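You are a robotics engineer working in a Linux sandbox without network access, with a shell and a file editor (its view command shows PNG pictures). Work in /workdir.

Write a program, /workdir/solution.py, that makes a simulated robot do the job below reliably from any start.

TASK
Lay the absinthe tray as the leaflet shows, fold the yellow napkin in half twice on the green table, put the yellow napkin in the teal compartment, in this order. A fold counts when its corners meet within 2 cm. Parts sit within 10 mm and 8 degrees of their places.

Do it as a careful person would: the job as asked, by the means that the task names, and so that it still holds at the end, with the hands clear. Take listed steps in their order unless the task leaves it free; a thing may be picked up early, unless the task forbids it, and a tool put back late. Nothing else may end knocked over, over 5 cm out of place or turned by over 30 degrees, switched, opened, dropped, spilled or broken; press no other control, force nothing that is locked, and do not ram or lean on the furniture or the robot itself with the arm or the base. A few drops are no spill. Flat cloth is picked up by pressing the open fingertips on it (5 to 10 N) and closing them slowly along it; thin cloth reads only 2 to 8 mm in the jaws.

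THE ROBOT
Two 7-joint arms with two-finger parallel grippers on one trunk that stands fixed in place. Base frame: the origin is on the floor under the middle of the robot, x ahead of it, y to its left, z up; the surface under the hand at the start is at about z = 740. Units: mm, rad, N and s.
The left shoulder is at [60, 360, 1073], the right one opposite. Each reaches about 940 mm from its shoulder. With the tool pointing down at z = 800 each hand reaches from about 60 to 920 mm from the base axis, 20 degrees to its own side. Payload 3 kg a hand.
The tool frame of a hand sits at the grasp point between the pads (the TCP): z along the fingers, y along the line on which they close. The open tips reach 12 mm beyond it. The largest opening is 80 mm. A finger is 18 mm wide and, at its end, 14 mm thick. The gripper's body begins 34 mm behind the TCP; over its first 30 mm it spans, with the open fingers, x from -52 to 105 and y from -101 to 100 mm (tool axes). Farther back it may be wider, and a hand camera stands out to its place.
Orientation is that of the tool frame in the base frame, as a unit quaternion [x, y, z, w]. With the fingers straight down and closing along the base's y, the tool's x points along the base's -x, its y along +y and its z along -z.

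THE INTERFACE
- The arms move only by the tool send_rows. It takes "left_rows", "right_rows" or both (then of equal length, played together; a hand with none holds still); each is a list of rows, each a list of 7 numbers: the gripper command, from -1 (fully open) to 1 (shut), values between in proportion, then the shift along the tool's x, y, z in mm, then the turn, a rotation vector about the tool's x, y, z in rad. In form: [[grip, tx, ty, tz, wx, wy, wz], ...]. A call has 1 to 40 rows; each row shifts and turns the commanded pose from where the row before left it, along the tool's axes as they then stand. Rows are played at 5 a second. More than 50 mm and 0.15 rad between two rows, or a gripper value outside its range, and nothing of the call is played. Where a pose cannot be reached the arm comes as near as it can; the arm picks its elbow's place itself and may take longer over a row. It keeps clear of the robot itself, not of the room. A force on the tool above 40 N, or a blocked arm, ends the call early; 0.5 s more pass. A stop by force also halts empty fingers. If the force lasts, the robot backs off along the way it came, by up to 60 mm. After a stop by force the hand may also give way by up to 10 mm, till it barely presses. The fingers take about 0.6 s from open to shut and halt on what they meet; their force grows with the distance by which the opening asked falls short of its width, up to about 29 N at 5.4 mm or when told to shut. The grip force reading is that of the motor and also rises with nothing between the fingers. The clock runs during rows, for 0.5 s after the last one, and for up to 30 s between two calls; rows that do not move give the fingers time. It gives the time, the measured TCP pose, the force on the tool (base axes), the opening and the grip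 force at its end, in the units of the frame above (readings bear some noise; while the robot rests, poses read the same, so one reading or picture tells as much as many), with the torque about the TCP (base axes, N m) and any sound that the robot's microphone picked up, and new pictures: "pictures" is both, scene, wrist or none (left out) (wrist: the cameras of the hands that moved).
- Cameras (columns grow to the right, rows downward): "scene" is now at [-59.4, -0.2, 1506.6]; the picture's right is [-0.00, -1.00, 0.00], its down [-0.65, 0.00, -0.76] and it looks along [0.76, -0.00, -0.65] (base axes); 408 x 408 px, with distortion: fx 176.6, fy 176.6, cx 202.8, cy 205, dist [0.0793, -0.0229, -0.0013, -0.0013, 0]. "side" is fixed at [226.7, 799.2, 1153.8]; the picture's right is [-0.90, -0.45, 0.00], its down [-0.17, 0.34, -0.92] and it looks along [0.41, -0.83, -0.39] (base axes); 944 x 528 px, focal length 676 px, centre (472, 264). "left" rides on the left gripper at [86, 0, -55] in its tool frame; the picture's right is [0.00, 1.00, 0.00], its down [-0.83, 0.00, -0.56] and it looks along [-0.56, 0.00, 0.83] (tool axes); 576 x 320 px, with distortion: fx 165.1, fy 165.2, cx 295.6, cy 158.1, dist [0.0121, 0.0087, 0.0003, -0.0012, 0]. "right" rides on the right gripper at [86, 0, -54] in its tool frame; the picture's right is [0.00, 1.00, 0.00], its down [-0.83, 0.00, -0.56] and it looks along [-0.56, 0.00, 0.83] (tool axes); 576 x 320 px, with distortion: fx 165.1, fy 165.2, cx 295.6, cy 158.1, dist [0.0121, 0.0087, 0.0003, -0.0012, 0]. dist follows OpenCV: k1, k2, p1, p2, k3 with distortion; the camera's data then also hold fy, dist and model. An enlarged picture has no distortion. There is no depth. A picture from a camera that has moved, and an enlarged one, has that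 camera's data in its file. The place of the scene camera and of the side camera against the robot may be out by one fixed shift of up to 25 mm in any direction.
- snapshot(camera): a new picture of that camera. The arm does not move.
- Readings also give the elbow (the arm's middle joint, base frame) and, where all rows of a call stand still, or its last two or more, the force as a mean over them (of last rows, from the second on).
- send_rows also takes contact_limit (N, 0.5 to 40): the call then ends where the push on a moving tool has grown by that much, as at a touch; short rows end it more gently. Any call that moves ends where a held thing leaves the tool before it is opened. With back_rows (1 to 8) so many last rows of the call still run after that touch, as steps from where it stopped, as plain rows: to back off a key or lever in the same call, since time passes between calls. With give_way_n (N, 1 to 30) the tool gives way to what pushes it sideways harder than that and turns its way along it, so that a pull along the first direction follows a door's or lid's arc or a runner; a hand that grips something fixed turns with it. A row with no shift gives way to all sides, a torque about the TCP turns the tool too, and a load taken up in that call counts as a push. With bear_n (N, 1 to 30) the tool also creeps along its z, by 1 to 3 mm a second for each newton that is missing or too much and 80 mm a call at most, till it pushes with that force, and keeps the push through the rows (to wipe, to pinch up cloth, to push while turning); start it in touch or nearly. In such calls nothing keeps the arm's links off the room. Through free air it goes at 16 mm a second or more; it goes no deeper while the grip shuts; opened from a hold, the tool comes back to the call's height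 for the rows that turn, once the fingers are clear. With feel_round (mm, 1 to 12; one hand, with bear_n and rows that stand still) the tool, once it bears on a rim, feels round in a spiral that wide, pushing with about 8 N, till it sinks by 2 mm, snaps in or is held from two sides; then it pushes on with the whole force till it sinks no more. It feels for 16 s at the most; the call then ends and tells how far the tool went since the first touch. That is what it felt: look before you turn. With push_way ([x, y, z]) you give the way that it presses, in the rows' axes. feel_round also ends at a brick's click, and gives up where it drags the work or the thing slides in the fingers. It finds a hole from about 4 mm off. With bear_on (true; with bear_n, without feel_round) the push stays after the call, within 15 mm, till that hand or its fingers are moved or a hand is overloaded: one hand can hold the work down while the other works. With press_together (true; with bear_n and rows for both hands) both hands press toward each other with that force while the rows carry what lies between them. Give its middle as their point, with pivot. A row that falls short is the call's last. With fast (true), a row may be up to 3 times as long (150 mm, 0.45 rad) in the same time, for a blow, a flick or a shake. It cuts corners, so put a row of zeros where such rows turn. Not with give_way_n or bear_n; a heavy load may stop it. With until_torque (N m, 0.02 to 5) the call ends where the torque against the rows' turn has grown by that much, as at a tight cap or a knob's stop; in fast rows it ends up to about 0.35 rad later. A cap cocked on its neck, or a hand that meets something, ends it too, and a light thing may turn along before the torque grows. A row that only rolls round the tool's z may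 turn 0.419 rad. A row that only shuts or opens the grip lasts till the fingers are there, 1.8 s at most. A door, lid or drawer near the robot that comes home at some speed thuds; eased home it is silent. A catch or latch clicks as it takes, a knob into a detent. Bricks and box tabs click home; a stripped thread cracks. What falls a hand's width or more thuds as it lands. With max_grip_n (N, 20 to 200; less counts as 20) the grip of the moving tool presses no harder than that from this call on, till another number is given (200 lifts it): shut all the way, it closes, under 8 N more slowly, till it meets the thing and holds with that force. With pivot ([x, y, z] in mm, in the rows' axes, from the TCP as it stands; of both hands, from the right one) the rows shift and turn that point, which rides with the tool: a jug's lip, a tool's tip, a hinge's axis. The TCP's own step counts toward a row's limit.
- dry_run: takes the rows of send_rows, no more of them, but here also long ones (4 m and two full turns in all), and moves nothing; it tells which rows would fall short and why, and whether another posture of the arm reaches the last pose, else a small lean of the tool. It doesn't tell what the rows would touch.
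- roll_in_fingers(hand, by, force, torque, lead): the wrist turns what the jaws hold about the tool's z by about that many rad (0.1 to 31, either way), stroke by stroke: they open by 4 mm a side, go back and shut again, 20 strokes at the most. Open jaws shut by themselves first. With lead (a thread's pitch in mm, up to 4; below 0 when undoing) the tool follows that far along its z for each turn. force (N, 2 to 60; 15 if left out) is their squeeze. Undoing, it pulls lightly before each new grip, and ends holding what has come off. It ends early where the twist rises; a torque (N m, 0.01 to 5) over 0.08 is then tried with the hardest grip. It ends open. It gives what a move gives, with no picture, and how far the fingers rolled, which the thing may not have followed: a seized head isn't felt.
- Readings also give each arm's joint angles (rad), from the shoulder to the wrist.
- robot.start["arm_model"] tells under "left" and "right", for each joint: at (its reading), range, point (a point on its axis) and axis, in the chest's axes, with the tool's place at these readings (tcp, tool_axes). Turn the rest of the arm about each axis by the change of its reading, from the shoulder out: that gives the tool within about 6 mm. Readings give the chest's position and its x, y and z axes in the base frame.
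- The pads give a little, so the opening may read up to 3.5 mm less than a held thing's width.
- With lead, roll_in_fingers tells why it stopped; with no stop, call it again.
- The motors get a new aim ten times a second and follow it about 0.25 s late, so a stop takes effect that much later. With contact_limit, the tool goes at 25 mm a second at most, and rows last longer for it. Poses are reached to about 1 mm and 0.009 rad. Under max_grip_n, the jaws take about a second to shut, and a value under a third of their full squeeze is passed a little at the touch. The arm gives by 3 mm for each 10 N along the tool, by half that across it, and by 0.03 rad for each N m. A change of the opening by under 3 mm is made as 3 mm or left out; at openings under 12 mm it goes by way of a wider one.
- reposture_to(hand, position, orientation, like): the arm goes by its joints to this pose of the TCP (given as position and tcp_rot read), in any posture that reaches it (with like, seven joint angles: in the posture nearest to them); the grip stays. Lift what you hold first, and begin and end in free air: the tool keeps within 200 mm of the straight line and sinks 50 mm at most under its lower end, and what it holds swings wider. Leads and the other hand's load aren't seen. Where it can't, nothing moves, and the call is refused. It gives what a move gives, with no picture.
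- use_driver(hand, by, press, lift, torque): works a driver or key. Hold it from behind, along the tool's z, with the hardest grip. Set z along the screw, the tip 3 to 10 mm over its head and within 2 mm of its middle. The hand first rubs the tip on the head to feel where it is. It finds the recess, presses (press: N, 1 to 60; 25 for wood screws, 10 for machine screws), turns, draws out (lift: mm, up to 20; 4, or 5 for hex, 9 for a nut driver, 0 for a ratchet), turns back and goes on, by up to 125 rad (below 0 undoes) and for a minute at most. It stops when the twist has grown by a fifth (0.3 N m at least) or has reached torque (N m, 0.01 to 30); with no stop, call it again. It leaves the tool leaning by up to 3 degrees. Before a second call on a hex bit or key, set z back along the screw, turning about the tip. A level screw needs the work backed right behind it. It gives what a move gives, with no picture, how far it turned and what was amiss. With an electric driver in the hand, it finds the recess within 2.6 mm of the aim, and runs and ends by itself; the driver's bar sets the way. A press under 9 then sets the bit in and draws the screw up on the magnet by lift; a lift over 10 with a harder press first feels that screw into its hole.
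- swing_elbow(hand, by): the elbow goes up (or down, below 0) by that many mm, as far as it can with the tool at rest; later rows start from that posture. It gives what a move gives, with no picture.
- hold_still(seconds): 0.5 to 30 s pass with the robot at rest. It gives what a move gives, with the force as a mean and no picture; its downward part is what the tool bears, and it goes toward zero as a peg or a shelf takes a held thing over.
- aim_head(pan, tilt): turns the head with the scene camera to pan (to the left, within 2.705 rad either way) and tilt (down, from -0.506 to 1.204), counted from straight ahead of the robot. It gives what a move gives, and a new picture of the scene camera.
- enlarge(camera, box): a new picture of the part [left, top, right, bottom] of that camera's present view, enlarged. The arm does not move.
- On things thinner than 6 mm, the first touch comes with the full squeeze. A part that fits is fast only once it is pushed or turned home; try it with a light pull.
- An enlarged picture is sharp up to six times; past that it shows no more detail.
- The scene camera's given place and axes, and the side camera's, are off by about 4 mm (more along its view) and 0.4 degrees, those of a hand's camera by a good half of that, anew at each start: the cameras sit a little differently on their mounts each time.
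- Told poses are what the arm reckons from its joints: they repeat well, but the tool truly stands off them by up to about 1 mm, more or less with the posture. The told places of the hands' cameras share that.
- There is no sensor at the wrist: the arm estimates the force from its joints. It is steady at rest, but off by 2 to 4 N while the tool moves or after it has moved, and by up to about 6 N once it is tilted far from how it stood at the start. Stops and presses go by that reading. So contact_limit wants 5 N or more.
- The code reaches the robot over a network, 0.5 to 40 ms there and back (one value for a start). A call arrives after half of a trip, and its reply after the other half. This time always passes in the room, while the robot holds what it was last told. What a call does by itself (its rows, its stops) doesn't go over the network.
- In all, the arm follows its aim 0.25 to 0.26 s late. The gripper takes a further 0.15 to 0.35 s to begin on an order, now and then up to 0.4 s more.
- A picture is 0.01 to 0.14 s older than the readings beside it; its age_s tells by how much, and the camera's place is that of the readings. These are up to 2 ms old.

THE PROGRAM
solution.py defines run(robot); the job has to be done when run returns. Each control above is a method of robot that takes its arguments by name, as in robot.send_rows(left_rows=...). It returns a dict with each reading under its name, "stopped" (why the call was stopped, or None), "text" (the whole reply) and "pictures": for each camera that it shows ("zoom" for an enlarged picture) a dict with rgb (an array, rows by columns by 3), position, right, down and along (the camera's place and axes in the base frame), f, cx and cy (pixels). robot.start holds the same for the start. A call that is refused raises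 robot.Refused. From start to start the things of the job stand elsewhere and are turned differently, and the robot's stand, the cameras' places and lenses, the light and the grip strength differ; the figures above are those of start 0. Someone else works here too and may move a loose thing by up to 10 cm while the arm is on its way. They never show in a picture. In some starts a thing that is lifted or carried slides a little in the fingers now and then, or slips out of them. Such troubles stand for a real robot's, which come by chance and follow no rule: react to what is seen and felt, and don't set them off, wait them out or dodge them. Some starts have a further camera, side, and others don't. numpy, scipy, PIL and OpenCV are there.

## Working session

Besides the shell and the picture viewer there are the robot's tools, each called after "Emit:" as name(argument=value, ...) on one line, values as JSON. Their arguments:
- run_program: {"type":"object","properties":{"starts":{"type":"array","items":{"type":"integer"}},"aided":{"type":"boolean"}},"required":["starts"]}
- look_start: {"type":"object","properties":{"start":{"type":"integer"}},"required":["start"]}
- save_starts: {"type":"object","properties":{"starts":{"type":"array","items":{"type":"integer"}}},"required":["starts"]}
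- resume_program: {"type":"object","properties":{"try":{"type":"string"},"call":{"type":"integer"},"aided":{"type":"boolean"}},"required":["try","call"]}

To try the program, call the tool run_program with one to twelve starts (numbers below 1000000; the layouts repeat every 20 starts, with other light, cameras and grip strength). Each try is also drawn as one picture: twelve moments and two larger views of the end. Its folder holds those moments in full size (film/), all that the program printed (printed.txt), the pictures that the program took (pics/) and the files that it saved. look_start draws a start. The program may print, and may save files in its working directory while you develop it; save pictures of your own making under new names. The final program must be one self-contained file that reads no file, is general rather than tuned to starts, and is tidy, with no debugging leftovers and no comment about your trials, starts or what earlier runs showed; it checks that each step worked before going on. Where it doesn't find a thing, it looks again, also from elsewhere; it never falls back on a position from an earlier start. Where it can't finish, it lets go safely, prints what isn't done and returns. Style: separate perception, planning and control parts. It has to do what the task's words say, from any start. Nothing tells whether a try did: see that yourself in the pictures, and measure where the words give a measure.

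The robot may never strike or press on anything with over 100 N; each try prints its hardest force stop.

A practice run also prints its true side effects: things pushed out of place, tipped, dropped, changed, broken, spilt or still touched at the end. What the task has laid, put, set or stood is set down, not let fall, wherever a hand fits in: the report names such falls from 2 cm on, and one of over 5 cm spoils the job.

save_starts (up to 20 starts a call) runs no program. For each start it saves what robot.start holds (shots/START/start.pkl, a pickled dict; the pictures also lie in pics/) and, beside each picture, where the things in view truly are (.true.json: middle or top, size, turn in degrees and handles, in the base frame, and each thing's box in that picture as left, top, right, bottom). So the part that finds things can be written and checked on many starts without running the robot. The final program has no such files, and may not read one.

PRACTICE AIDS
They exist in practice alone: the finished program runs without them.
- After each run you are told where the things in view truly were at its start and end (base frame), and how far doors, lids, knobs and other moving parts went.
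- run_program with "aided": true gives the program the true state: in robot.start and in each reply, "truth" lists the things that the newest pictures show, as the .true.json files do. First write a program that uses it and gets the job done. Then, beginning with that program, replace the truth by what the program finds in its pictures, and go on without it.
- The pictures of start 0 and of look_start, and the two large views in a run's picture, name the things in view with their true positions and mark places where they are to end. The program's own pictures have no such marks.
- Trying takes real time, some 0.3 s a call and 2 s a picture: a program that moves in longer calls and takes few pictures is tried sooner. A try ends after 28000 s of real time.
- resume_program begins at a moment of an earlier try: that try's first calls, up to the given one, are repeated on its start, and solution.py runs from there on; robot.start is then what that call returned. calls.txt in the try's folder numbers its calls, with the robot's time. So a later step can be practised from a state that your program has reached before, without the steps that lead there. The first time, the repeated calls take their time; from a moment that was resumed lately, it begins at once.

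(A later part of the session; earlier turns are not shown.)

```bash
cd /workdir; cat src/1_geometry.py src/3_planning.py
```

```text
# ======================================================================== geometry

def unit(vector):
    return np.asarray(vector, float) / np.linalg.norm(vector)


def heading(angle):
    return np.array([math.cos(angle), math.sin(angle), 0.0])


def bearing(vector):
    return math.atan2(vector[1], vector[0])


def wrap(angle, period=2 * math.pi):
    return (angle + period / 2) % period - period / 2


def distance(a, b):
    """Distance as seen from above."""
    return math.hypot(a[0] - b[0], a[1] - b[1])


def pose_at(point, yaw=0.0, pitch=0.0, roll=0.0):
    return np.array([*point[:3], yaw, pitch, roll], float)


def shifted(pose, by):
    moved = np.array(pose, float)
    moved[..., :3] += by
    return moved


def placed(frame, local):
    """Points, frames or poses given in a thing's frame, in the base frame."""
    local = np.asarray(local, float)
    cos, sin = math.cos(frame[3]), math.sin(frame[3])
    world = local.copy()
    world[..., 0] = cos * local[..., 0] - sin * local[..., 1]
    world[..., 1] = sin * local[..., 0] + cos * local[..., 1]
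    world[..., :4] += np.asarray(frame)[:min(4, local.shape[-1])]
    return world


def seen_from(frame, world):
    """The inverse of placed."""
    local = np.array(world, float)
    local[..., :3] -= frame[:3]
    return placed((0, 0, 0, -frame[3]), local)


def tool_axes(poses):
    """Rotation matrices of poses. Pitch leans the hand to its camera, roll to its +y side."""
    angles = np.asarray(poses)[..., 3:6]
    turns = Rotation.from_euler('ZYX', angles.reshape(-1, 3) * [1, -1, 1] + [0, math.pi, 0])
    return turns.as_matrix().reshape(angles.shape[:-1] + (3, 3))


def shoulder(hand):
    return np.array([60.0, 360.0 * SIDE[hand], 1073.0])


def wrist_twist(hand, poses):
    """How far the last joint stands from the middle of its range."""
    arm = poses[..., :3] - shoulder(hand)
    return poses[..., 3] - np.arctan2(arm[..., 1], arm[..., 0]) + SIDE[hand] * math.pi / 4


def wound(hand, poses):
    """The same poses, with whole turns added so that the yaw lies in the wrist's range."""
    poses = np.array(poses, float)
    twist = wrist_twist(hand, poses)
    poses[..., 3] += wrap(twist) - twist
    return poses


def divided(poses, counts):
    """The points of a broken line after its first, with each leg cut into so many steps."""
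    return np.concatenate([np.linspace(a, b, n + 1)[1:]
                           for a, b, n in zip(poses, poses[1:], counts)])


def step_counts(poses, step, turn):
    legs = np.diff(poses, axis=0)
    need = np.maximum(np.linalg.norm(legs[:, :3], axis=1) / step,
                      np.abs(legs[:, 3:6]).sum(axis=1) / turn)
    return np.maximum(1, np.ceil(need)).astype(int)


def ring(radius, z, count):
    angles = np.linspace(0, 2 * math.pi, count, endpoint=False)
    return np.stack([radius * np.cos(angles), radius * np.sin(angles), np.full(count, z)], axis=1)


def lattice(*ranges):
    return np.array(list(itertools.product(*ranges)), float)


# ======================================================================== planning

Grip = namedtuple('Grip', 'opening release narrowest widest')
Transfer = namedtuple('Transfer', 'cost name hand grasp release spin spot')

GRIPS = {
    'carafe': Grip(60, 56, 20, 34),
    'saucer': Grip(30, 20, 1.5, 12),
    'glass': Grip(80, 80, 60, 76),
    'spoon': Grip(30, 24, 5, 15),
    'cube': Grip(36, 26, 11, 21),
}
SPOON_TAPER = 0.055
IMPOSSIBLE = 1000.0

HAND_BODY = np.concatenate([
    lattice((-28, 0, 28), np.linspace(-102, 102, 13), (-34,)),
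    lattice((-30, 30), np.linspace(-102, 102, 9), (-70, -115)),
    lattice((0,), (-102, 106), (-70, -120)),
    lattice((74, 109), (-14, 14), (-48, -80)),
    lattice((55,), (0,), (-75,)),
    lattice((-37, 37), (-88,), (-150,)),
    ring(46, -145, 8), ring(50, -180, 8)])
WRIST_RADIUS = 70
UPPER_ARM, FOREARM = 326.6, 392.8


def finger_points(opening):
    half = opening / 2
    side = np.concatenate([lattice((-9, 9), np.linspace(half, half + 14, 5), (12,)),
                           lattice((-9, 9), (half + 15,), (-6,)),
                           lattice((-10, 10), (half + 26,), (-28,))])
    return np.concatenate([side, side * [1, -1, 1]])


def outline_points(name):
    """Points round the foot of a part's prisms, in its own frame."""
    return np.concatenate([
        (lattice((-length, 0, length), (-width, width), (0,))[:, None]
         + ring(rounding, 0, 12) + [x, y, 0]).reshape(-1, 3).round(1)
        for x, y, length, width, rounding, _ in SOLIDS[name]])


def load_points(name, held):
    """The same points in the frame of a tool that has the given pose in the part's frame."""
    return (outline_points(name) - held[:3]) @ tool_axes(held)


def wrist_centres(hand, poses):
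    along = tool_axes(poses)[..., 2]
    hub = poses[..., :3] - 207 * along
    inward = shoulder(hand) - hub
    inward -= along * np.sum(inward * along, axis=-1, keepdims=True)
    return hub + 88 * inward / np.linalg.norm(inward, axis=-1, keepdims=True)


def penalty(room, least, ample):
    """Nothing with ample room, growing as the room shrinks, prohibitive below the least."""
    return 4 * (np.maximum(0, ample - room) / (ample - least)) ** 2 + IMPOSSIBLE * (room < least)


def strain(hand, poses):
    """The cost of poses near the limits of the arm, taken with its elbow up."""
    arm = wrist_centres(hand, poses) - shoulder(hand)
    stretch = np.linalg.norm(arm, axis=-1)
    twist = np.abs(wrist_twist(hand, poses))
    cosine = (FOREARM ** 2 + stretch ** 2 - UPPER_ARM ** 2) / (2 * FOREARM * stretch)
    forearm_dip = np.arccos(np.minimum(cosine, 1)) - np.arcsin(arm[..., 2] / stretch) + 12 * DEG
    along = tool_axes(poses)[..., 2]
    outward = np.sum(along[..., :2] * arm[..., :2], axis=-1) / np.hypot(arm[..., 0], arm[..., 1])
    bend = np.arctan2(-along[..., 2], outward) - forearm_dip
    return (penalty(719 - stretch, 4, 30) + penalty(stretch, 218, 280) + penalty(bend, -0.45, 0.05)
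            + penalty(164 * DEG - twist, 8 * DEG, 40 * DEG) + 0.1 * twist)


def within_reach(hand, pose):
    """The pose, leaned toward the shoulder no more than the arm needs."""
    away = bearing(pose[:3] - shoulder(hand)) - pose[3]
    for lean in np.arange(0, 36, 4) * DEG:
        leaned = wound(hand, pose + lean * np.array([0, 0, 0, 0, math.cos(away), -math.sin(away)]))
        if np.linalg.norm(wrist_centres(hand, leaned) - shoulder(hand)) < 705:
            break
    return leaned


def pinch_pose(point, depth, yaw=0.0, pitch=0.0, roll=0.0):
    """The pose whose pads hold the point so far beyond the TCP."""
    pose = pose_at(point, yaw, pitch, roll)
    return shifted(pose, -depth * tool_axes(pose)[:, 2])


def grasps(name, on_rest, to_table):
    """The ways to hold a part: pose to take it, pose to let it go (in its frame), and cost."""
    if name == 'saucer':
        # Held by its sloping wall it hangs askew, so the hand leans out to level it.
        for side, pitch, roll in itertools.product((1, -1), (0, -12, 12), (36, 29, 22)):
            take = pinch_pose((0, 48 * side, 10), 12, 0, pitch * DEG, 22 * DEG * side)
            sin, cos, askew = math.sin(roll * DEG), math.cos(roll * DEG), (51 - roll) * DEG
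            height = 52.9 * cos - 28.2 * sin + 37 * math.sin(askew) + 9 * math.cos(askew)
            leave = pose_at((take[0], 54 * side, height), 0, pitch * DEG, roll * DEG * side)
            yield take, leave, abs(pitch) / 4 + (36 - roll) / 4
        return
    point, depth, tip_gap = {'carafe': ((0, 0, 92), 0, 0), 'glass': ((0, 0, 118), 0, 0),
                             'spoon': ((-40, 0, 2), 7.5, 1), 'cube': ((0, 0, 10), 5, 3)}[name]
    for yaw in (math.pi, 0) if name == 'spoon' else (0,):
        for pitch in np.array([0, 10, -10, 20, -20, 28, -28]) * DEG:
            deep = pinch_pose(point, depth, yaw, pitch)
            lowest = tip_gap + 12 * math.cos(pitch) + 9 * abs(math.sin(pitch))
            shallow = shifted(deep, UP * max(0, lowest - deep[2]))
            take, leave = deep if on_rest else shallow, shallow if to_table or not on_rest else deep
            yield take, leave, (pitch / (14 * DEG)) ** 2 + (name == 'spoon' and yaw == 0)


def spins(count):
    return np.arange(count) * 2 * math.pi / count


def spun(frame, spin):
    return np.asarray(frame) + [0, 0, 0, spin]


class Linkage:
    """The joints of one arm, which follows a path with the least motion of them."""

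    TWISTING = np.array([0, 0, 1, 0, 0.6, 0, 0])
    CAUTION = np.array([2.5, 1, 2.5, 0.2, 2.5, 1, 1])

    def __init__(self, hand, start):
        model, chest = start['arm_model'][hand], np.array(start['chest position'])
        self.hand, self.rest = hand, np.array(model['at'])
        self.points, self.tcp = model['point'] + chest, model['tcp'] + chest
        self.axes = np.array([unit(axis) for axis in model['axis']])
        self.tool, (self.low, self.high) = np.array(model['tool_axes']).T, np.array(model['range']).T

    def forward(self, angles):
        """The tool's place and axes, and the Jacobian (in metres)."""
        turn, shift, points, axes = np.eye(3), np.zeros(3), [], []
        joints = Rotation.from_rotvec(self.axes * (angles - self.rest)[:, None]).as_matrix()
        for point, axis, joint in zip(self.points, self.axes, joints):
            points.append(turn @ point + shift)
            axes.append(turn @ axis)
            shift, turn = shift + turn @ (point - joint @ point), turn @ joint
        tcp = turn @ self.tcp + shift
        return tcp, turn @ self.tool, np.hstack([np.cross(axes, tcp - points) / 1000, axes]).T

    def stepped(self, angles, place, axes):
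        """The angles one step nearer to a pose, and the way they can change under a still tool."""
        here, turned, jacobian = self.forward(angles)
        error = np.append((place - here) / 1000, cv2.Rodrigues(axes @ turned.T)[0])
        left, gains, right = np.linalg.svd(jacobian)
        step = error @ left * gains / (gains ** 2 + 1e-4) @ right[:6]
        return angles + step / max(1, np.abs(step).max() / 0.3), right[6]

    def unwinding(self, angles, place, axes):
        """The postures on the way to the least twisted one for a pose."""
        postures = []
        for _ in range(120):
            before, (angles, free) = angles, self.stepped(angles, place, axes)
            push = np.exp(4 * (angles - self.high)) - np.exp(4 * (self.low - angles))
            angles = angles - free * np.clip(0.4 * free @ (angles * self.TWISTING + 2 * push),
                                             -0.06, 0.06)
            postures.append(angles)
            if np.abs(angles - before).max() < 0.006:
                break
        return postures

    def natural(self, pose):
        way, side = bearing(pose[:3] - shoulder(self.hand)), SIDE[self.hand]
        guess = np.array([-side * way, 0.3, 0, 2.0, 0, 0.8, side * (pose[3] - way)])
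        return self.unwinding(guess, pose[:3], tool_axes(pose))[-1]

    def rehearsal(self, angles, path):
        """The cost of coming near the ends of the joints along a path."""
        path = np.array(path)
        path, leeway = divided(path, step_counts(path, 30, 0.1)), math.inf
        for pose, axes in zip(path, tool_axes(path)):
            for _ in range(2):
                angles, _ = self.stepped(angles, pose[:3], axes)
            room = np.minimum(angles - self.low, self.high - angles) / self.CAUTION
            leeway = min(leeway, room.min())
        return penalty(max(leeway, 0.04), 0.04, 0.3) + 40 * (leeway < 0.04)


class Planner:
    """Chooses grasps and routes among the things of the scene, a dict of frames by name."""

    def __init__(self, scene, linkages):
        self.scene, self.linkages = scene, linkages
        self.failures = []  # part, hand and yaw of each grasp that has led to trouble

    def places(self, name):
        """Where a part belongs, counted from the tray and from the part that bears it."""
        scene = self.scene
        places = placed(scene['tray'], [(*PLACES[name], 0)] * 2)
        if SUPPORT[name] != 'tray':
            seat = placed(scene[SUPPORT[name]], (BLADE_MIDDLE * (name == 'cube'), 0, 0))
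            places[1, :2] += (seat - placed(scene['tray'], PLACES['saucer']))[:2]
        return places

    def goal(self, name):
        return self.places(name).mean(axis=0)

    def misfit(self, name):
        """How far a part is from its place, as a share of what the task allows."""
        errors = self.scene[name] - self.places(name)
        turn = wrap(errors[0, 3], 2 * math.pi / SYMMETRY[name]) * (SYMMETRY[name] < 24)
        return max(np.linalg.norm(errors[:, :3], axis=1).max() / 10, abs(turn) / (8 * DEG))

    def doubt(self, name, hand, yaw):
        """The cost of a grasp like those that have failed."""
        return sum(3 for failure in self.failures
                   if failure[:2] == (name, hand) and abs(wrap(failure[2] - yaw)) < 30 * DEG)

    def prisms(self, points, skip):
        """For each prism near the points: their distances beside it and over its top."""
        low, high = points[..., :2].reshape(-1, 2).min(0), points[..., :2].reshape(-1, 2).max(0)
        for name, frame in self.scene.items():
            outside = np.linalg.norm(np.clip(frame[:2], low, high) - frame[:2])
            if name in skip or (outside > 400 and name != 'table'):
                continue
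            local = seen_from(frame, points)
            for x, y, length, width, rounding, top in SOLIDS[name]:
                dx, dy = np.abs(local[..., 0] - x) - length, np.abs(local[..., 1] - y) - width
                beside = (np.hypot(np.maximum(dx, 0), np.maximum(dy, 0))
                          + np.minimum(np.maximum(dx, dy), 0) - rounding)
                yield beside, local[..., 2] - top

    def gaps(self, points, skip=()):
        """For each prism near the points: their distances from it."""
        for beside, over in self.prisms(points, skip):
            yield (np.hypot(np.maximum(beside, 0), np.maximum(over, 0))
                   + np.minimum(np.maximum(beside, over), 0))

    @staticmethod
    def hand_points(hand, poses, tool_points):
        """The wrist, then the given points of the tool, at each of the poses."""
        points = poses[:, None, :3] + np.einsum('kij,nj->kni', tool_axes(poses), tool_points)
        return np.concatenate([wrist_centres(hand, poses)[:, None], points], axis=1)

    def crowding(self, hand, poses, opening, skip=()):
        """The cost of poses that bring the hand close to things."""
        points = self.hand_points(hand, poses, np.concatenate([HAND_BODY, finger_points(opening)]))
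        cost, body = np.zeros(len(poses)), len(HAND_BODY) + 1
        for gap in self.gaps(points, skip):
            gap[:, 0] -= WRIST_RADIUS
            cost += penalty(gap[:, :body].min(axis=1), 3, 28)
            cost += penalty(gap[:, body:].min(axis=1), -1, 7)
        return cost

    def best_spins(self, hand, frame, local, turns, opening, skip):
        """Costs and turns about a thing's axis for a pose in its frame: a few good, unlike ones."""
        poses = wound(hand, [placed(spun(frame, turn), local) for turn in turns])
        cost = np.maximum(strain(hand, poses), strain(hand, shifted(poses, UP * 60)))
        if cost.min() < IMPOSSIBLE:
            cost += self.crowding(hand, poses, opening, skip)
        chosen = []
        while cost.min() < IMPOSSIBLE and len(chosen) < 3:
            chosen.append((cost.min(), turns[cost.argmin()]))
            cost[np.abs(wrap(turns - chosen[-1][1])) < 40 * DEG] = IMPOSSIBLE
        return chosen

    def viewpoint(self, hand, point, yaw, height):
        """A pose from which the hand's camera looks at a point, if it can from straight above."""
        changes = lattice(spins(4), np.array([0, 17, 34]) * DEG, np.array([0, -15, 15]) * DEG)
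        poses = np.array([pose_at(point, *change + (yaw, -19 * DEG, 0)) for change in changes])
        sight = (86 - height * math.sin(19 * DEG), 0, height * math.cos(19 * DEG) - 55)
        poses = wound(hand, shifted(poses, -tool_axes(poses) @ sight))
        cost = strain(hand, poses) + self.crowding(hand, poses, 80)
        return poses[np.argmin(cost + 2 * (changes[:, 0] > 0) + 6 * np.abs(changes[:, 1:]).sum(1))]

    def release_pose(self, move, held):
        target = self.goal(move.name) if move.spot is None else move.spot
        return wound(move.hand, placed(spun(target, move.spin), held))

    @staticmethod
    def slid(move, widening):
        """The hold as it is now: the spoon's handle tapers, so the jaws tell how far that slid."""
        change = widening * (move.name == 'spoon')
        return shifted(move.release, (-change / SPOON_TAPER * (abs(change) > 0.5), 0, 0))

    def carrying_cost(self, move):
        linkage = self.linkages[move.hand]
        start = shifted(wound(move.hand, placed(self.scene[move.name], move.grasp)), UP * 50)
        end = self.release_pose(move, move.release)
        path = self.route(move.hand, start, shifted(end, UP * 35), linkage.natural(start), 30,
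                          load_points(move.name, move.release), (move.name,))
        return linkage.rehearsal(linkage.natural(start), [*path, end, shifted(end, UP * 90)])

    def transfer(self, name, spot=None, bound=IMPOSSIBLE):
        """The best way for one hand to bring a part to its goal, or to a spot on the table."""
        frame, grip, turns = self.scene[name], GRIPS[name], spins(SYMMETRY[name])
        target = self.goal(name) if spot is None else spot
        on_rest = name == 'spoon' and frame[2] > TABLE + 10
        ways, options, best = grasps(name, on_rest, spot is not None), [], None
        for hand, (take, leave, cost) in itertools.product(HANDS, ways):
            takes = self.best_spins(hand, frame, take, turns, grip.opening,
                                    (name, 'rest') if on_rest else (name,))
            leaves = takes and self.best_spins(hand, target, leave, turns, grip.release, (name,))
            for (taking, turn), (leaving, spin) in itertools.product(takes, leaves):
                grasp = placed((0, 0, 0, turn), take)
                total = cost + taking + leaving + self.doubt(name, hand, frame[3] + grasp[3])
                options.append(Transfer(total, name, hand, grasp, leave, spin, spot))
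        for option in sorted(options, key=lambda option: option.cost)[:12]:
            if option.cost < bound - 0.5:
                option = option._replace(cost=option.cost + self.carrying_cost(option))
                if option.cost < bound:
                    best, bound = option, option.cost
        return best

    def free_spots(self, name, napkin):
        """Clear spots that both arms reach, the most promising first."""
        front, frame, goal = self.scene['table'][0], self.scene[name], self.goal(name)
        size = np.linalg.norm(outline_points(name), axis=1).max()
        spots = lattice(np.arange(front + size + 35, 760, 30), np.arange(-300, 301, 30), (TABLE,))
        cost = sum(np.linalg.norm(spots[:, :2] - end[:2], axis=1) for end in (frame, goal)) / 150
        for hand in HANDS:
            cost += penalty(830 - np.linalg.norm(spots[:, :2] - shoulder(hand)[:2], axis=1), 0, 90)
        for beside, over in self.prisms(spots, (name, 'table')):
            cost += penalty(beside - size, 8, 40 if over[0] > -30 else 110)
        inside = np.array([cv2.pointPolygonTest(napkin[:, :2].astype('f4'), tuple(spot[:2]), True)
                           for spot in spots])
        cost += 1.5 * (inside > 0) + 4 * (np.abs(inside) < size + 12)
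        spots[:, 2] += inside > 0
        return [spots[i] for i in np.argsort(cost)[:4] if cost[i] < IMPOSSIBLE]

    def next_transfer(self, name, napkin):
        """Straight to the goal if one hand does that with ease, else to where the other takes over."""
        best = self.transfer(name)
        if best and best.cost < 12:
            return best
        bound = best.cost - 6 if best else IMPOSSIBLE
        turns = spins(8) if name == 'spoon' else [self.scene['tray'][3]]
        for point, turn in itertools.product(self.free_spots(name, napkin), turns):
            spot = np.array([*point, turn])
            first = self.transfer(name, spot, bound)
            second = first and Planner({**self.scene, name: spot}, self.linkages).transfer(
                name, bound=bound - first.cost)
            if second:
                best, bound = first, first.cost + second.cost
        if best is None:
            raise Trouble(f'no way to bring the {name} to its place')
        return best

    def route(self, hand, start, goal, angles, opening, load=(), skip=()):
        """Poses from start to goal that keep the hand and its load (tool points) off all things.

        The load stays low, and over the bare table where it can.
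        """
        tool = np.concatenate([HAND_BODY, finger_points(opening), np.reshape(load, (-1, 3))])
        middle, best = (start + goal) / 2, (math.inf, None)
        detours = [np.zeros(3), *ring(90, 0, 6), *ring(190, 0, 8)]
        for detour, share in itertools.product(detours, (0.5, 0.1, 0.9)):
            via = shifted(middle, detour)
            via[3:] = start[3:] + share * (goal[3:] - start[3:])
            corners = np.array([start, via, goal])
            path = np.vstack([start, divided(corners, step_counts(corners, 30, 0.14))])
            rise, exposed = np.zeros(len(path)), np.zeros(len(path), bool)
            for beside, over in self.prisms(self.hand_points(hand, path, tool), skip):
                beside[:, 0] -= WRIST_RADIUS
                over[:, 0] -= WRIST_RADIUS
                rise = np.maximum(rise, np.where(beside < 24, 16 - over, 0).max(axis=1))
            if len(load):
                for beside, _ in self.prisms(self.hand_points(hand, path, load), (*skip, 'table')):
                    exposed |= beside[:, 1:].min(axis=1) < 12
            height = path[:, 2] + ndimage.maximum_filter1d(rise, 3)
            path[:, 2] = np.minimum(np.maximum.accumulate(height),
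                                    np.maximum.accumulate(height[::-1])[::-1])
            climb = path[:, 2].max() - max(start[2], goal[2])
            effort = strain(hand, path).max() - strain(hand, np.array([start, goal])).max()
            effort = max(0, effort) + 0.7 * max(0, exposed.sum() - 4)
            cost = len(path) * 0.3 + climb / (12 if len(load) else 40) + effort
            if cost < best[0]:
                path = np.vstack([path, goal])
                winding = self.linkages[hand].rehearsal(angles, [start, *path])
                best = min(best, (cost + winding, path), key=lambda option: option[0])
                if climb < 15 and effort + winding < 1:
                    break
        return best[1]
```

```bash
cd /workdir; ls dev; cat dev/fk.sh; cat dev/fake.py | head -80; cat src/4_control.py
```

```text
aided_eyes.py
b.sh
b_aided.sh
base081.py
c1.py
c2.py
c3.py
c4.py
e1.py
e10.py
e11.py
e12.py
e13.py
e14.py
e15.py
e16.py
e17.py
e18.py
e19.py
e2.py
e20.py
e21.py
e22.py
e23.py
e24.py
e25.py
e26.py
e27.py
e28.py
e29.py
e3.py
e30.py
e31.py
e32.py
e33.py
e34.py
e35.py
e36.py
e37.py
e38.py
e4.py
e5.py
e6.py
e7.py
e8.py
e9.py
f2.py
fake.py
fk.sh
geo.py
h1.py
hand.py
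k1.py
lib.py
logs.py
mont.py
off.py
p1.py
pk.py
plan_test.py
prof.py
pv.py
rel.py
rel.sh
run.sh
snap.py
stat.py
strip.py
t_cl.py
t_edge.py
t_find.py
t_head.py
t_head2.py
t_held.py
t_re.py
t_sp.py
t_sp2.py
t_surv.py
t_surv2.py
tape.py
tl.py
tr.py
trace.py
v1.py
wid.py
x1.py
y.py
y1.py
y2.py
y3.py
y4.py
y5.py
y6.py
ys.sh
z.py
z1.py
z2.py
z3.py
z4.py
z5.py
z6.py
z7.py
z8.py
z9.py
zs.sh
rm -f /tmp/fake/log.txt; export OMP_NUM_THREADS=1; cd /workdir; bash dev/b.sh dev/trace.py; (python3 dev/fake.py 0 1 2 3 4 5 6 7 8 9 > /tmp/a.txt 2>&1 & python3 dev/fake.py 10 11 12 13 14 15 16 17 18 19 >/tmp/b.txt 2>&1; wait); cat /tmp/a.txt /tmp/b.txt | awk '/SHORT/{n++; if(n>2) next} !/SHORT|looking/{n=0} !/looking/{print}' | cut -c1-220
grep PLAN /tmp/fake/log.txt | awk '{print $(NF-1)}' | sort -n | tail -8 | xargs;  grep clamp /tmp/fake/log.txt | awk '{print $6}' | xargs; grep PLAN /tmp/fake/log.txt | awk '$5>6{print $2,$5}' | xargs
"""kinematic rehearsal of the whole program with a joint-level arm model"""
import sys,os,pickle,time; sys.path[:0]=['/workdir','/workdir/dev']; os.makedirs('/tmp/fake',exist_ok=True); os.chdir('/tmp/fake')
from solution import *
import solution
from tr import truth
np.set_printoptions(precision=2,suppress=True,linewidth=200)
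class Chain:
    def __init__(s,m): s.at=np.array(m['at']); s.P=np.array(m['point'])+[0,0,1073]; s.A=np.array([unit(a) for a in m['axis']]); s.tcp=np.array(m['tcp'])+[0,0,1073]; s.R=np.array(m['tool_axes']).T; s.range=np.array(m['range'])
    def fk(s,q):
        R=np.eye(3); t=np.zeros(3); P=[];A=[]
        for p,a,Ri in zip(s.P,s.A,Rotation.from_rotvec(s.A*(q-s.at)[:,None]).as_matrix()):
            P.append(R@p+t); A.append(R@a); t=t+R@(p-Ri@p); R=R@Ri
        x=R@s.tcp+t; P=np.array(P); A=np.array(A); s.pts=P
        return x,R@s.R,np.vstack([np.cross(A,x-P).T/1000,A.T])
    def step(s,q,X,RR,n=3):
        for i in range(n):
            x,R,J=s.fk(q); e=np.r_[(X-x)/1000,Rotation.from_matrix(RR@R.T).as_rotvec()]
            d=J.T@np.linalg.solve(J@J.T+1e-4*np.eye(6),e); d*=min(1,.25/max(1e-9,np.abs(d).max())); q=np.clip(q+d,*s.range.T)
        return q
class Refused(Exception): pass
class Fake:
    Refused=Refused
    def __init__(s,k):
        s.start=pickle.load(open(f'/workdir/shots/{k}/start.pkl','rb')); s.T=list(truth(k).values()); s.start['truth']=s.T; s.r=dict(s.start); s.calls=0; s.rows=0; s.rep=0; s.thick=3
        s.C={h:Chain(s.start['arm_model'][h]) for h in HANDS}; s.hist=[]; s.tag=''; s.short=0
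    def put(s,h,q):
        x,R,_=s.C[h].fk(q); s.r[h+'_joint angles']=q; s.r[h+'_position']=x; s.r[h+'_tcp_rot']=Rotation.from_matrix(R).as_quat(); s.r[h+'_elbow']=s.C[h].pts[3]; s.hist.append((s.tag,h,q.copy(),x,s.C[h].pts[3].copy()))
    def send_rows(s,**kw):
        s.calls+=1; s.r['text']=''; s.r['stopped']=None
        for h in HANDS:
            X=np.array(s.r[h+'_position']); R=Rotation.from_quat(s.r[h+'_tcp_rot']); q=np.array(s.r[h+'_joint angles'])
            for row in kw.get(h+'_rows',[]):
                assert np.linalg.norm(row[1:4])<=50 and np.linalg.norm(row[4:])<=.15,row
                for k in range(2):
                    q=s.C[h].step(q,X+R.apply(row[1:4])*(k+1)/2,(R*Rotation.from_rotvec(np.array(row[4:])*(k+1)/2)).as_matrix(),2+k)
                X=X+R.apply(row[1:4]); R=R*Rotation.from_rotvec(row[4:]); s.put(h,q); s.r[h+'_opening']=max(s.thick,40*(1-row[0])); s.rows+=1
                if np.linalg.norm(X-s.r[h+'_position'])>6: s.r['text']='fall short'; s.short+=1; print('   SHORT',s.tag,h,q,X); break
        return dict(s.r)
    def dry_run(s,**kw):
        for h in HANDS:
            X=np.array(s.r[h+'_position']); R=Rotation.from_quat(s.r[h+'_tcp_rot']); q=np.array(s.r[h+'_joint angles'])
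            for row in kw.get(h+'_rows',[]):
                for k in range(8): q=s.C[h].step(q,X+R.apply(row[1:4])*(k+1)/8,(R*Rotation.from_rotvec(np.array(row[4:])*(k+1)/8)).as_matrix(),3)
                X=X+R.apply(row[1:4]); R=R*Rotation.from_rotvec(row[4:])
                if np.linalg.norm(X-s.C[h].fk(q)[0])>2: return dict(text='fall short')
        return dict(text='')
    def reposture_to(s,hand,position,orientation,like):
        s.rep+=1; d=np.abs(np.array(like)-s.r[hand+'_joint angles']).max()
        q0=np.array(s.r[hand+'_joint angles']); q1=s.C[hand].step(np.array(like),np.array(position),Rotation.from_quat(orientation).as_matrix(),10); s.dev=max(getattr(s,'dev',0),np.linalg.norm(s.C[hand].fk((q0+q1)/2)[0]-position))
        if d>1.5: print('   big reposture',s.tag,hand,np.array(s.r[hand+'_joint angles']),np.array(position))
        s.put(hand,s.C[hand].step(np.array(like),np.array(position),Rotation.from_quat(orientation).as_matrix(),30)); return dict(s.r)
class FakeEyes:
    def __init__(s,robot,arms):
        s.robot=robot; s.scene=true_frames(robot.T); s.napkin=s.scene.pop('napkin'); s.scene.pop('napkin_c'); s.arms=arms
        s.scene.setdefault('leaflet',np.array([s.scene['table'][0]+420,0,740,0.])); s.scene.setdefault('rest',placed(s.scene['spoon'],(-19,0,-18,math.pi/2)))
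    def confirm(s,n,*a,**k):
        if n in GRIPS: s.robot.thick=9.1 if n=='spoon' else sum(GRIPS[n][2:])/2; s.robot.tag=n
        return True
    def lying(s,h,folds):
        s.robot.thick=3; s.robot.tag='fold%d'%(folds+1)
        if folds: F=s.scene['table'][0]; s.napkin=lattice((F-25,F+278),s.napkin.mean(0)[1]+np.array([72,-72]),(741,))[[0,1,3,2]]; log('lane y',s.napkin.mean(0)[1])
    def napkin_sides(s): return s.napkin
    def corner(s,h,P,way): return P
    def strip_end(s,e): return e
    def nearest_tip(s,P): return P
    def folded_napkin(s,h,way): s.robot.tag='stow' if way>2 else 'turn'; P=s.napkin.mean(0); return P+105*heading(way),P-105*heading(way)
    def napkin_in_tray(s,h): return True
    def __getattr__(s,n): return lambda *a,**k: None
solution.Eyes=FakeEyes
_p=Worker.persist
def persist(self,step,tries): _p(self,step,min(tries,14))
Worker.persist=persist
if __name__=='__main__':
  for k in (map(int,sys.argv[1:]) if sys.argv[1:] else range(20)):
    r=Fake(k); t=time.time(); solution._run(r); out={}
    for tag,h,q,x,e in r.hist:
        m=np.minimum(q-r.C[h].range[:,0],r.C[h].range[:,1]-q); m[3]+=.2; j=m.argmin()
        if m[j]<out.get(tag,(9,))[0]: out[tag]=(m[j],h[0]+str(j+1))
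    print(k,'calls',r.calls,'rows',r.rows,'rep',r.rep,'dev %.0f'%getattr(r,'dev',0),' '.join('%s:%.2f(%s)'%(t_[:8].replace(' ','_'),*v) for t_,v in out.items() if v[0]<.4),'j1/3/5 max',np.abs([h[2][[0,2,4]] for h in r.hist]).max(0),'%.0fs'%(time.time()-t),flush=True)
    pickle.dump(r.hist,open(f'h{k}.pkl','wb'))

# ======================================================================== control

class Arms:
    """Turns paths into rows. A path is a list of poses, each with or without a jaw opening."""

    def __init__(self, robot):
        self.robot = robot
        self.reading = robot.start
        self.asked = {hand: self.opening(hand) for hand in HANDS}
        self.linkages = {hand: Linkage(hand, robot.start) for hand in HANDS}

    def pose(self, hand):
        turn = Rotation.from_quat(self.reading[hand + '_tcp_rot']) * Rotation.from_euler('y', math.pi)
        angles = turn.as_euler('ZYX') * [1, -1, -1]
        return wound(hand, [*self.reading[hand + '_position'], *angles])

    def opening(self, hand):
        return self.reading[hand + '_opening']

    def holds(self, hand):
        return self.asked[hand] < 1 and self.opening(hand) > 0.5

    def angles(self, hand):
        return np.array(self.reading[hand + '_joint angles'])

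    def play(self, paths, step=45, turn=0.14, jaw_step=80, rest=0, **options):
        """Plays the paths of one or both hands in step; returns why they were stopped, or None."""
        lines = {}
        for hand, path in paths.items():
            line = [np.append(self.pose(hand), self.asked[hand])]
            for pose in path:
                line.append(np.append(pose, line[-1][6])[:7])
            lines[hand] = np.array(line)
        counts = np.max([np.maximum(step_counts(line, step, turn),
                                    np.ceil(np.abs(np.diff(line[:, 6])) / jaw_step).astype(int))
                         for line in lines.values()], axis=0)
        rows = {hand: self.rows(np.vstack([line[0], divided(line, counts), *[line[-1]] * rest]))
                for hand, line in lines.items()}
        for first in range(0, counts.sum() + rest, 40):
            chunk = {hand + '_rows': rows[hand][first:first + 40] for hand in rows}
            self.reading = self.robot.send_rows(**chunk, **options)
            for hand in rows:
                self.asked[hand] = 40 * (1 - chunk[hand + '_rows'][-1][0])
            if self.reading['stopped']:
                return self.reading['stopped']
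        return None

    @staticmethod
    def rows(line):
        axes = tool_axes(line)
        shifts = np.einsum('kji,kj->ki', axes[:-1], np.diff(line[:, :3], axis=0))
        turns = Rotation.from_matrix(np.einsum('kji,kjl->kil', axes[:-1], axes[1:])).as_rotvec()
        return np.column_stack([np.clip(1 - line[1:, 6] / 40, -1, 1), shifts, turns]).tolist()

    def move(self, paths, slack=5, **options):
        """As play, for moves that have to arrive."""
        stopped = self.play(paths, **options)
        if stopped:
            self.wait(paths, 5)  # fingers that have lost their hold shut meanwhile
            raise Trouble(stopped)
        for hand, path in paths.items():
            if np.linalg.norm(self.pose(hand)[:3] - path[-1][:3]) > slack:
                raise Trouble(f'the {hand} hand fell short')

    def nudge(self, shifts, **options):
        return self.play({hand: [shifted(self.pose(hand), by)] for hand, by in shifts.items()},
                         **options)

    def jaws(self, hands, opening, jaw_step=80, rest=2, **options):
        """Opens or shuts the fingers in place; a first touch may end a call, so it is repeated."""
        for _ in range(3):
            if not self.play({hand: [np.append(self.pose(hand), opening)] for hand in hands},
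                             jaw_step=jaw_step, rest=rest, **options):
                break

    def wait(self, hands, rows, **options):
        self.nudge({hand: np.zeros(3) for hand in hands}, rest=rows - 1, **options)

    def press(self, hand, force, touch):
        """Presses down with a force, which the arm's give of about 2 N per mm tells best."""
        start = self.pose(hand)[2]
        depth = start - touch + 0.8
        self.nudge({hand: -UP * depth}, step=3, rest=2)
        given = depth - (start - self.pose(hand)[2])
        self.nudge({hand: -UP * (force / 2 - given)}, rest=2)

    def reposture(self, hand, pose, like):
        try:
            self.reading = self.robot.reposture_to(
                hand=hand, position=pose[:3].tolist(), like=like.tolist(),
                orientation=Rotation.from_matrix(tool_axes(pose)).as_quat().tolist())
        except self.robot.Refused:
            return False
        return True

    def unwind(self, hand, stride=0.3):
        """Long moves wind an arm toward the ends of its joints; this takes the twist out."""
        pose, reached, linkage = self.pose(hand), self.angles(hand), self.linkages[hand]
        for posture in linkage.unwinding(reached, *linkage.forward(reached)[:2]):
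            if np.abs(posture - reached).max() > stride:
                reached = posture
                if not self.reposture(hand, pose, posture):
                    break

    def can_follow(self, hand, path):
        line = np.array([np.append(self.pose(hand), 80), *path])
        reply = self.robot.dry_run(**{hand + '_rows': self.rows(line)})
        return 'fall short' not in reply['text']
```

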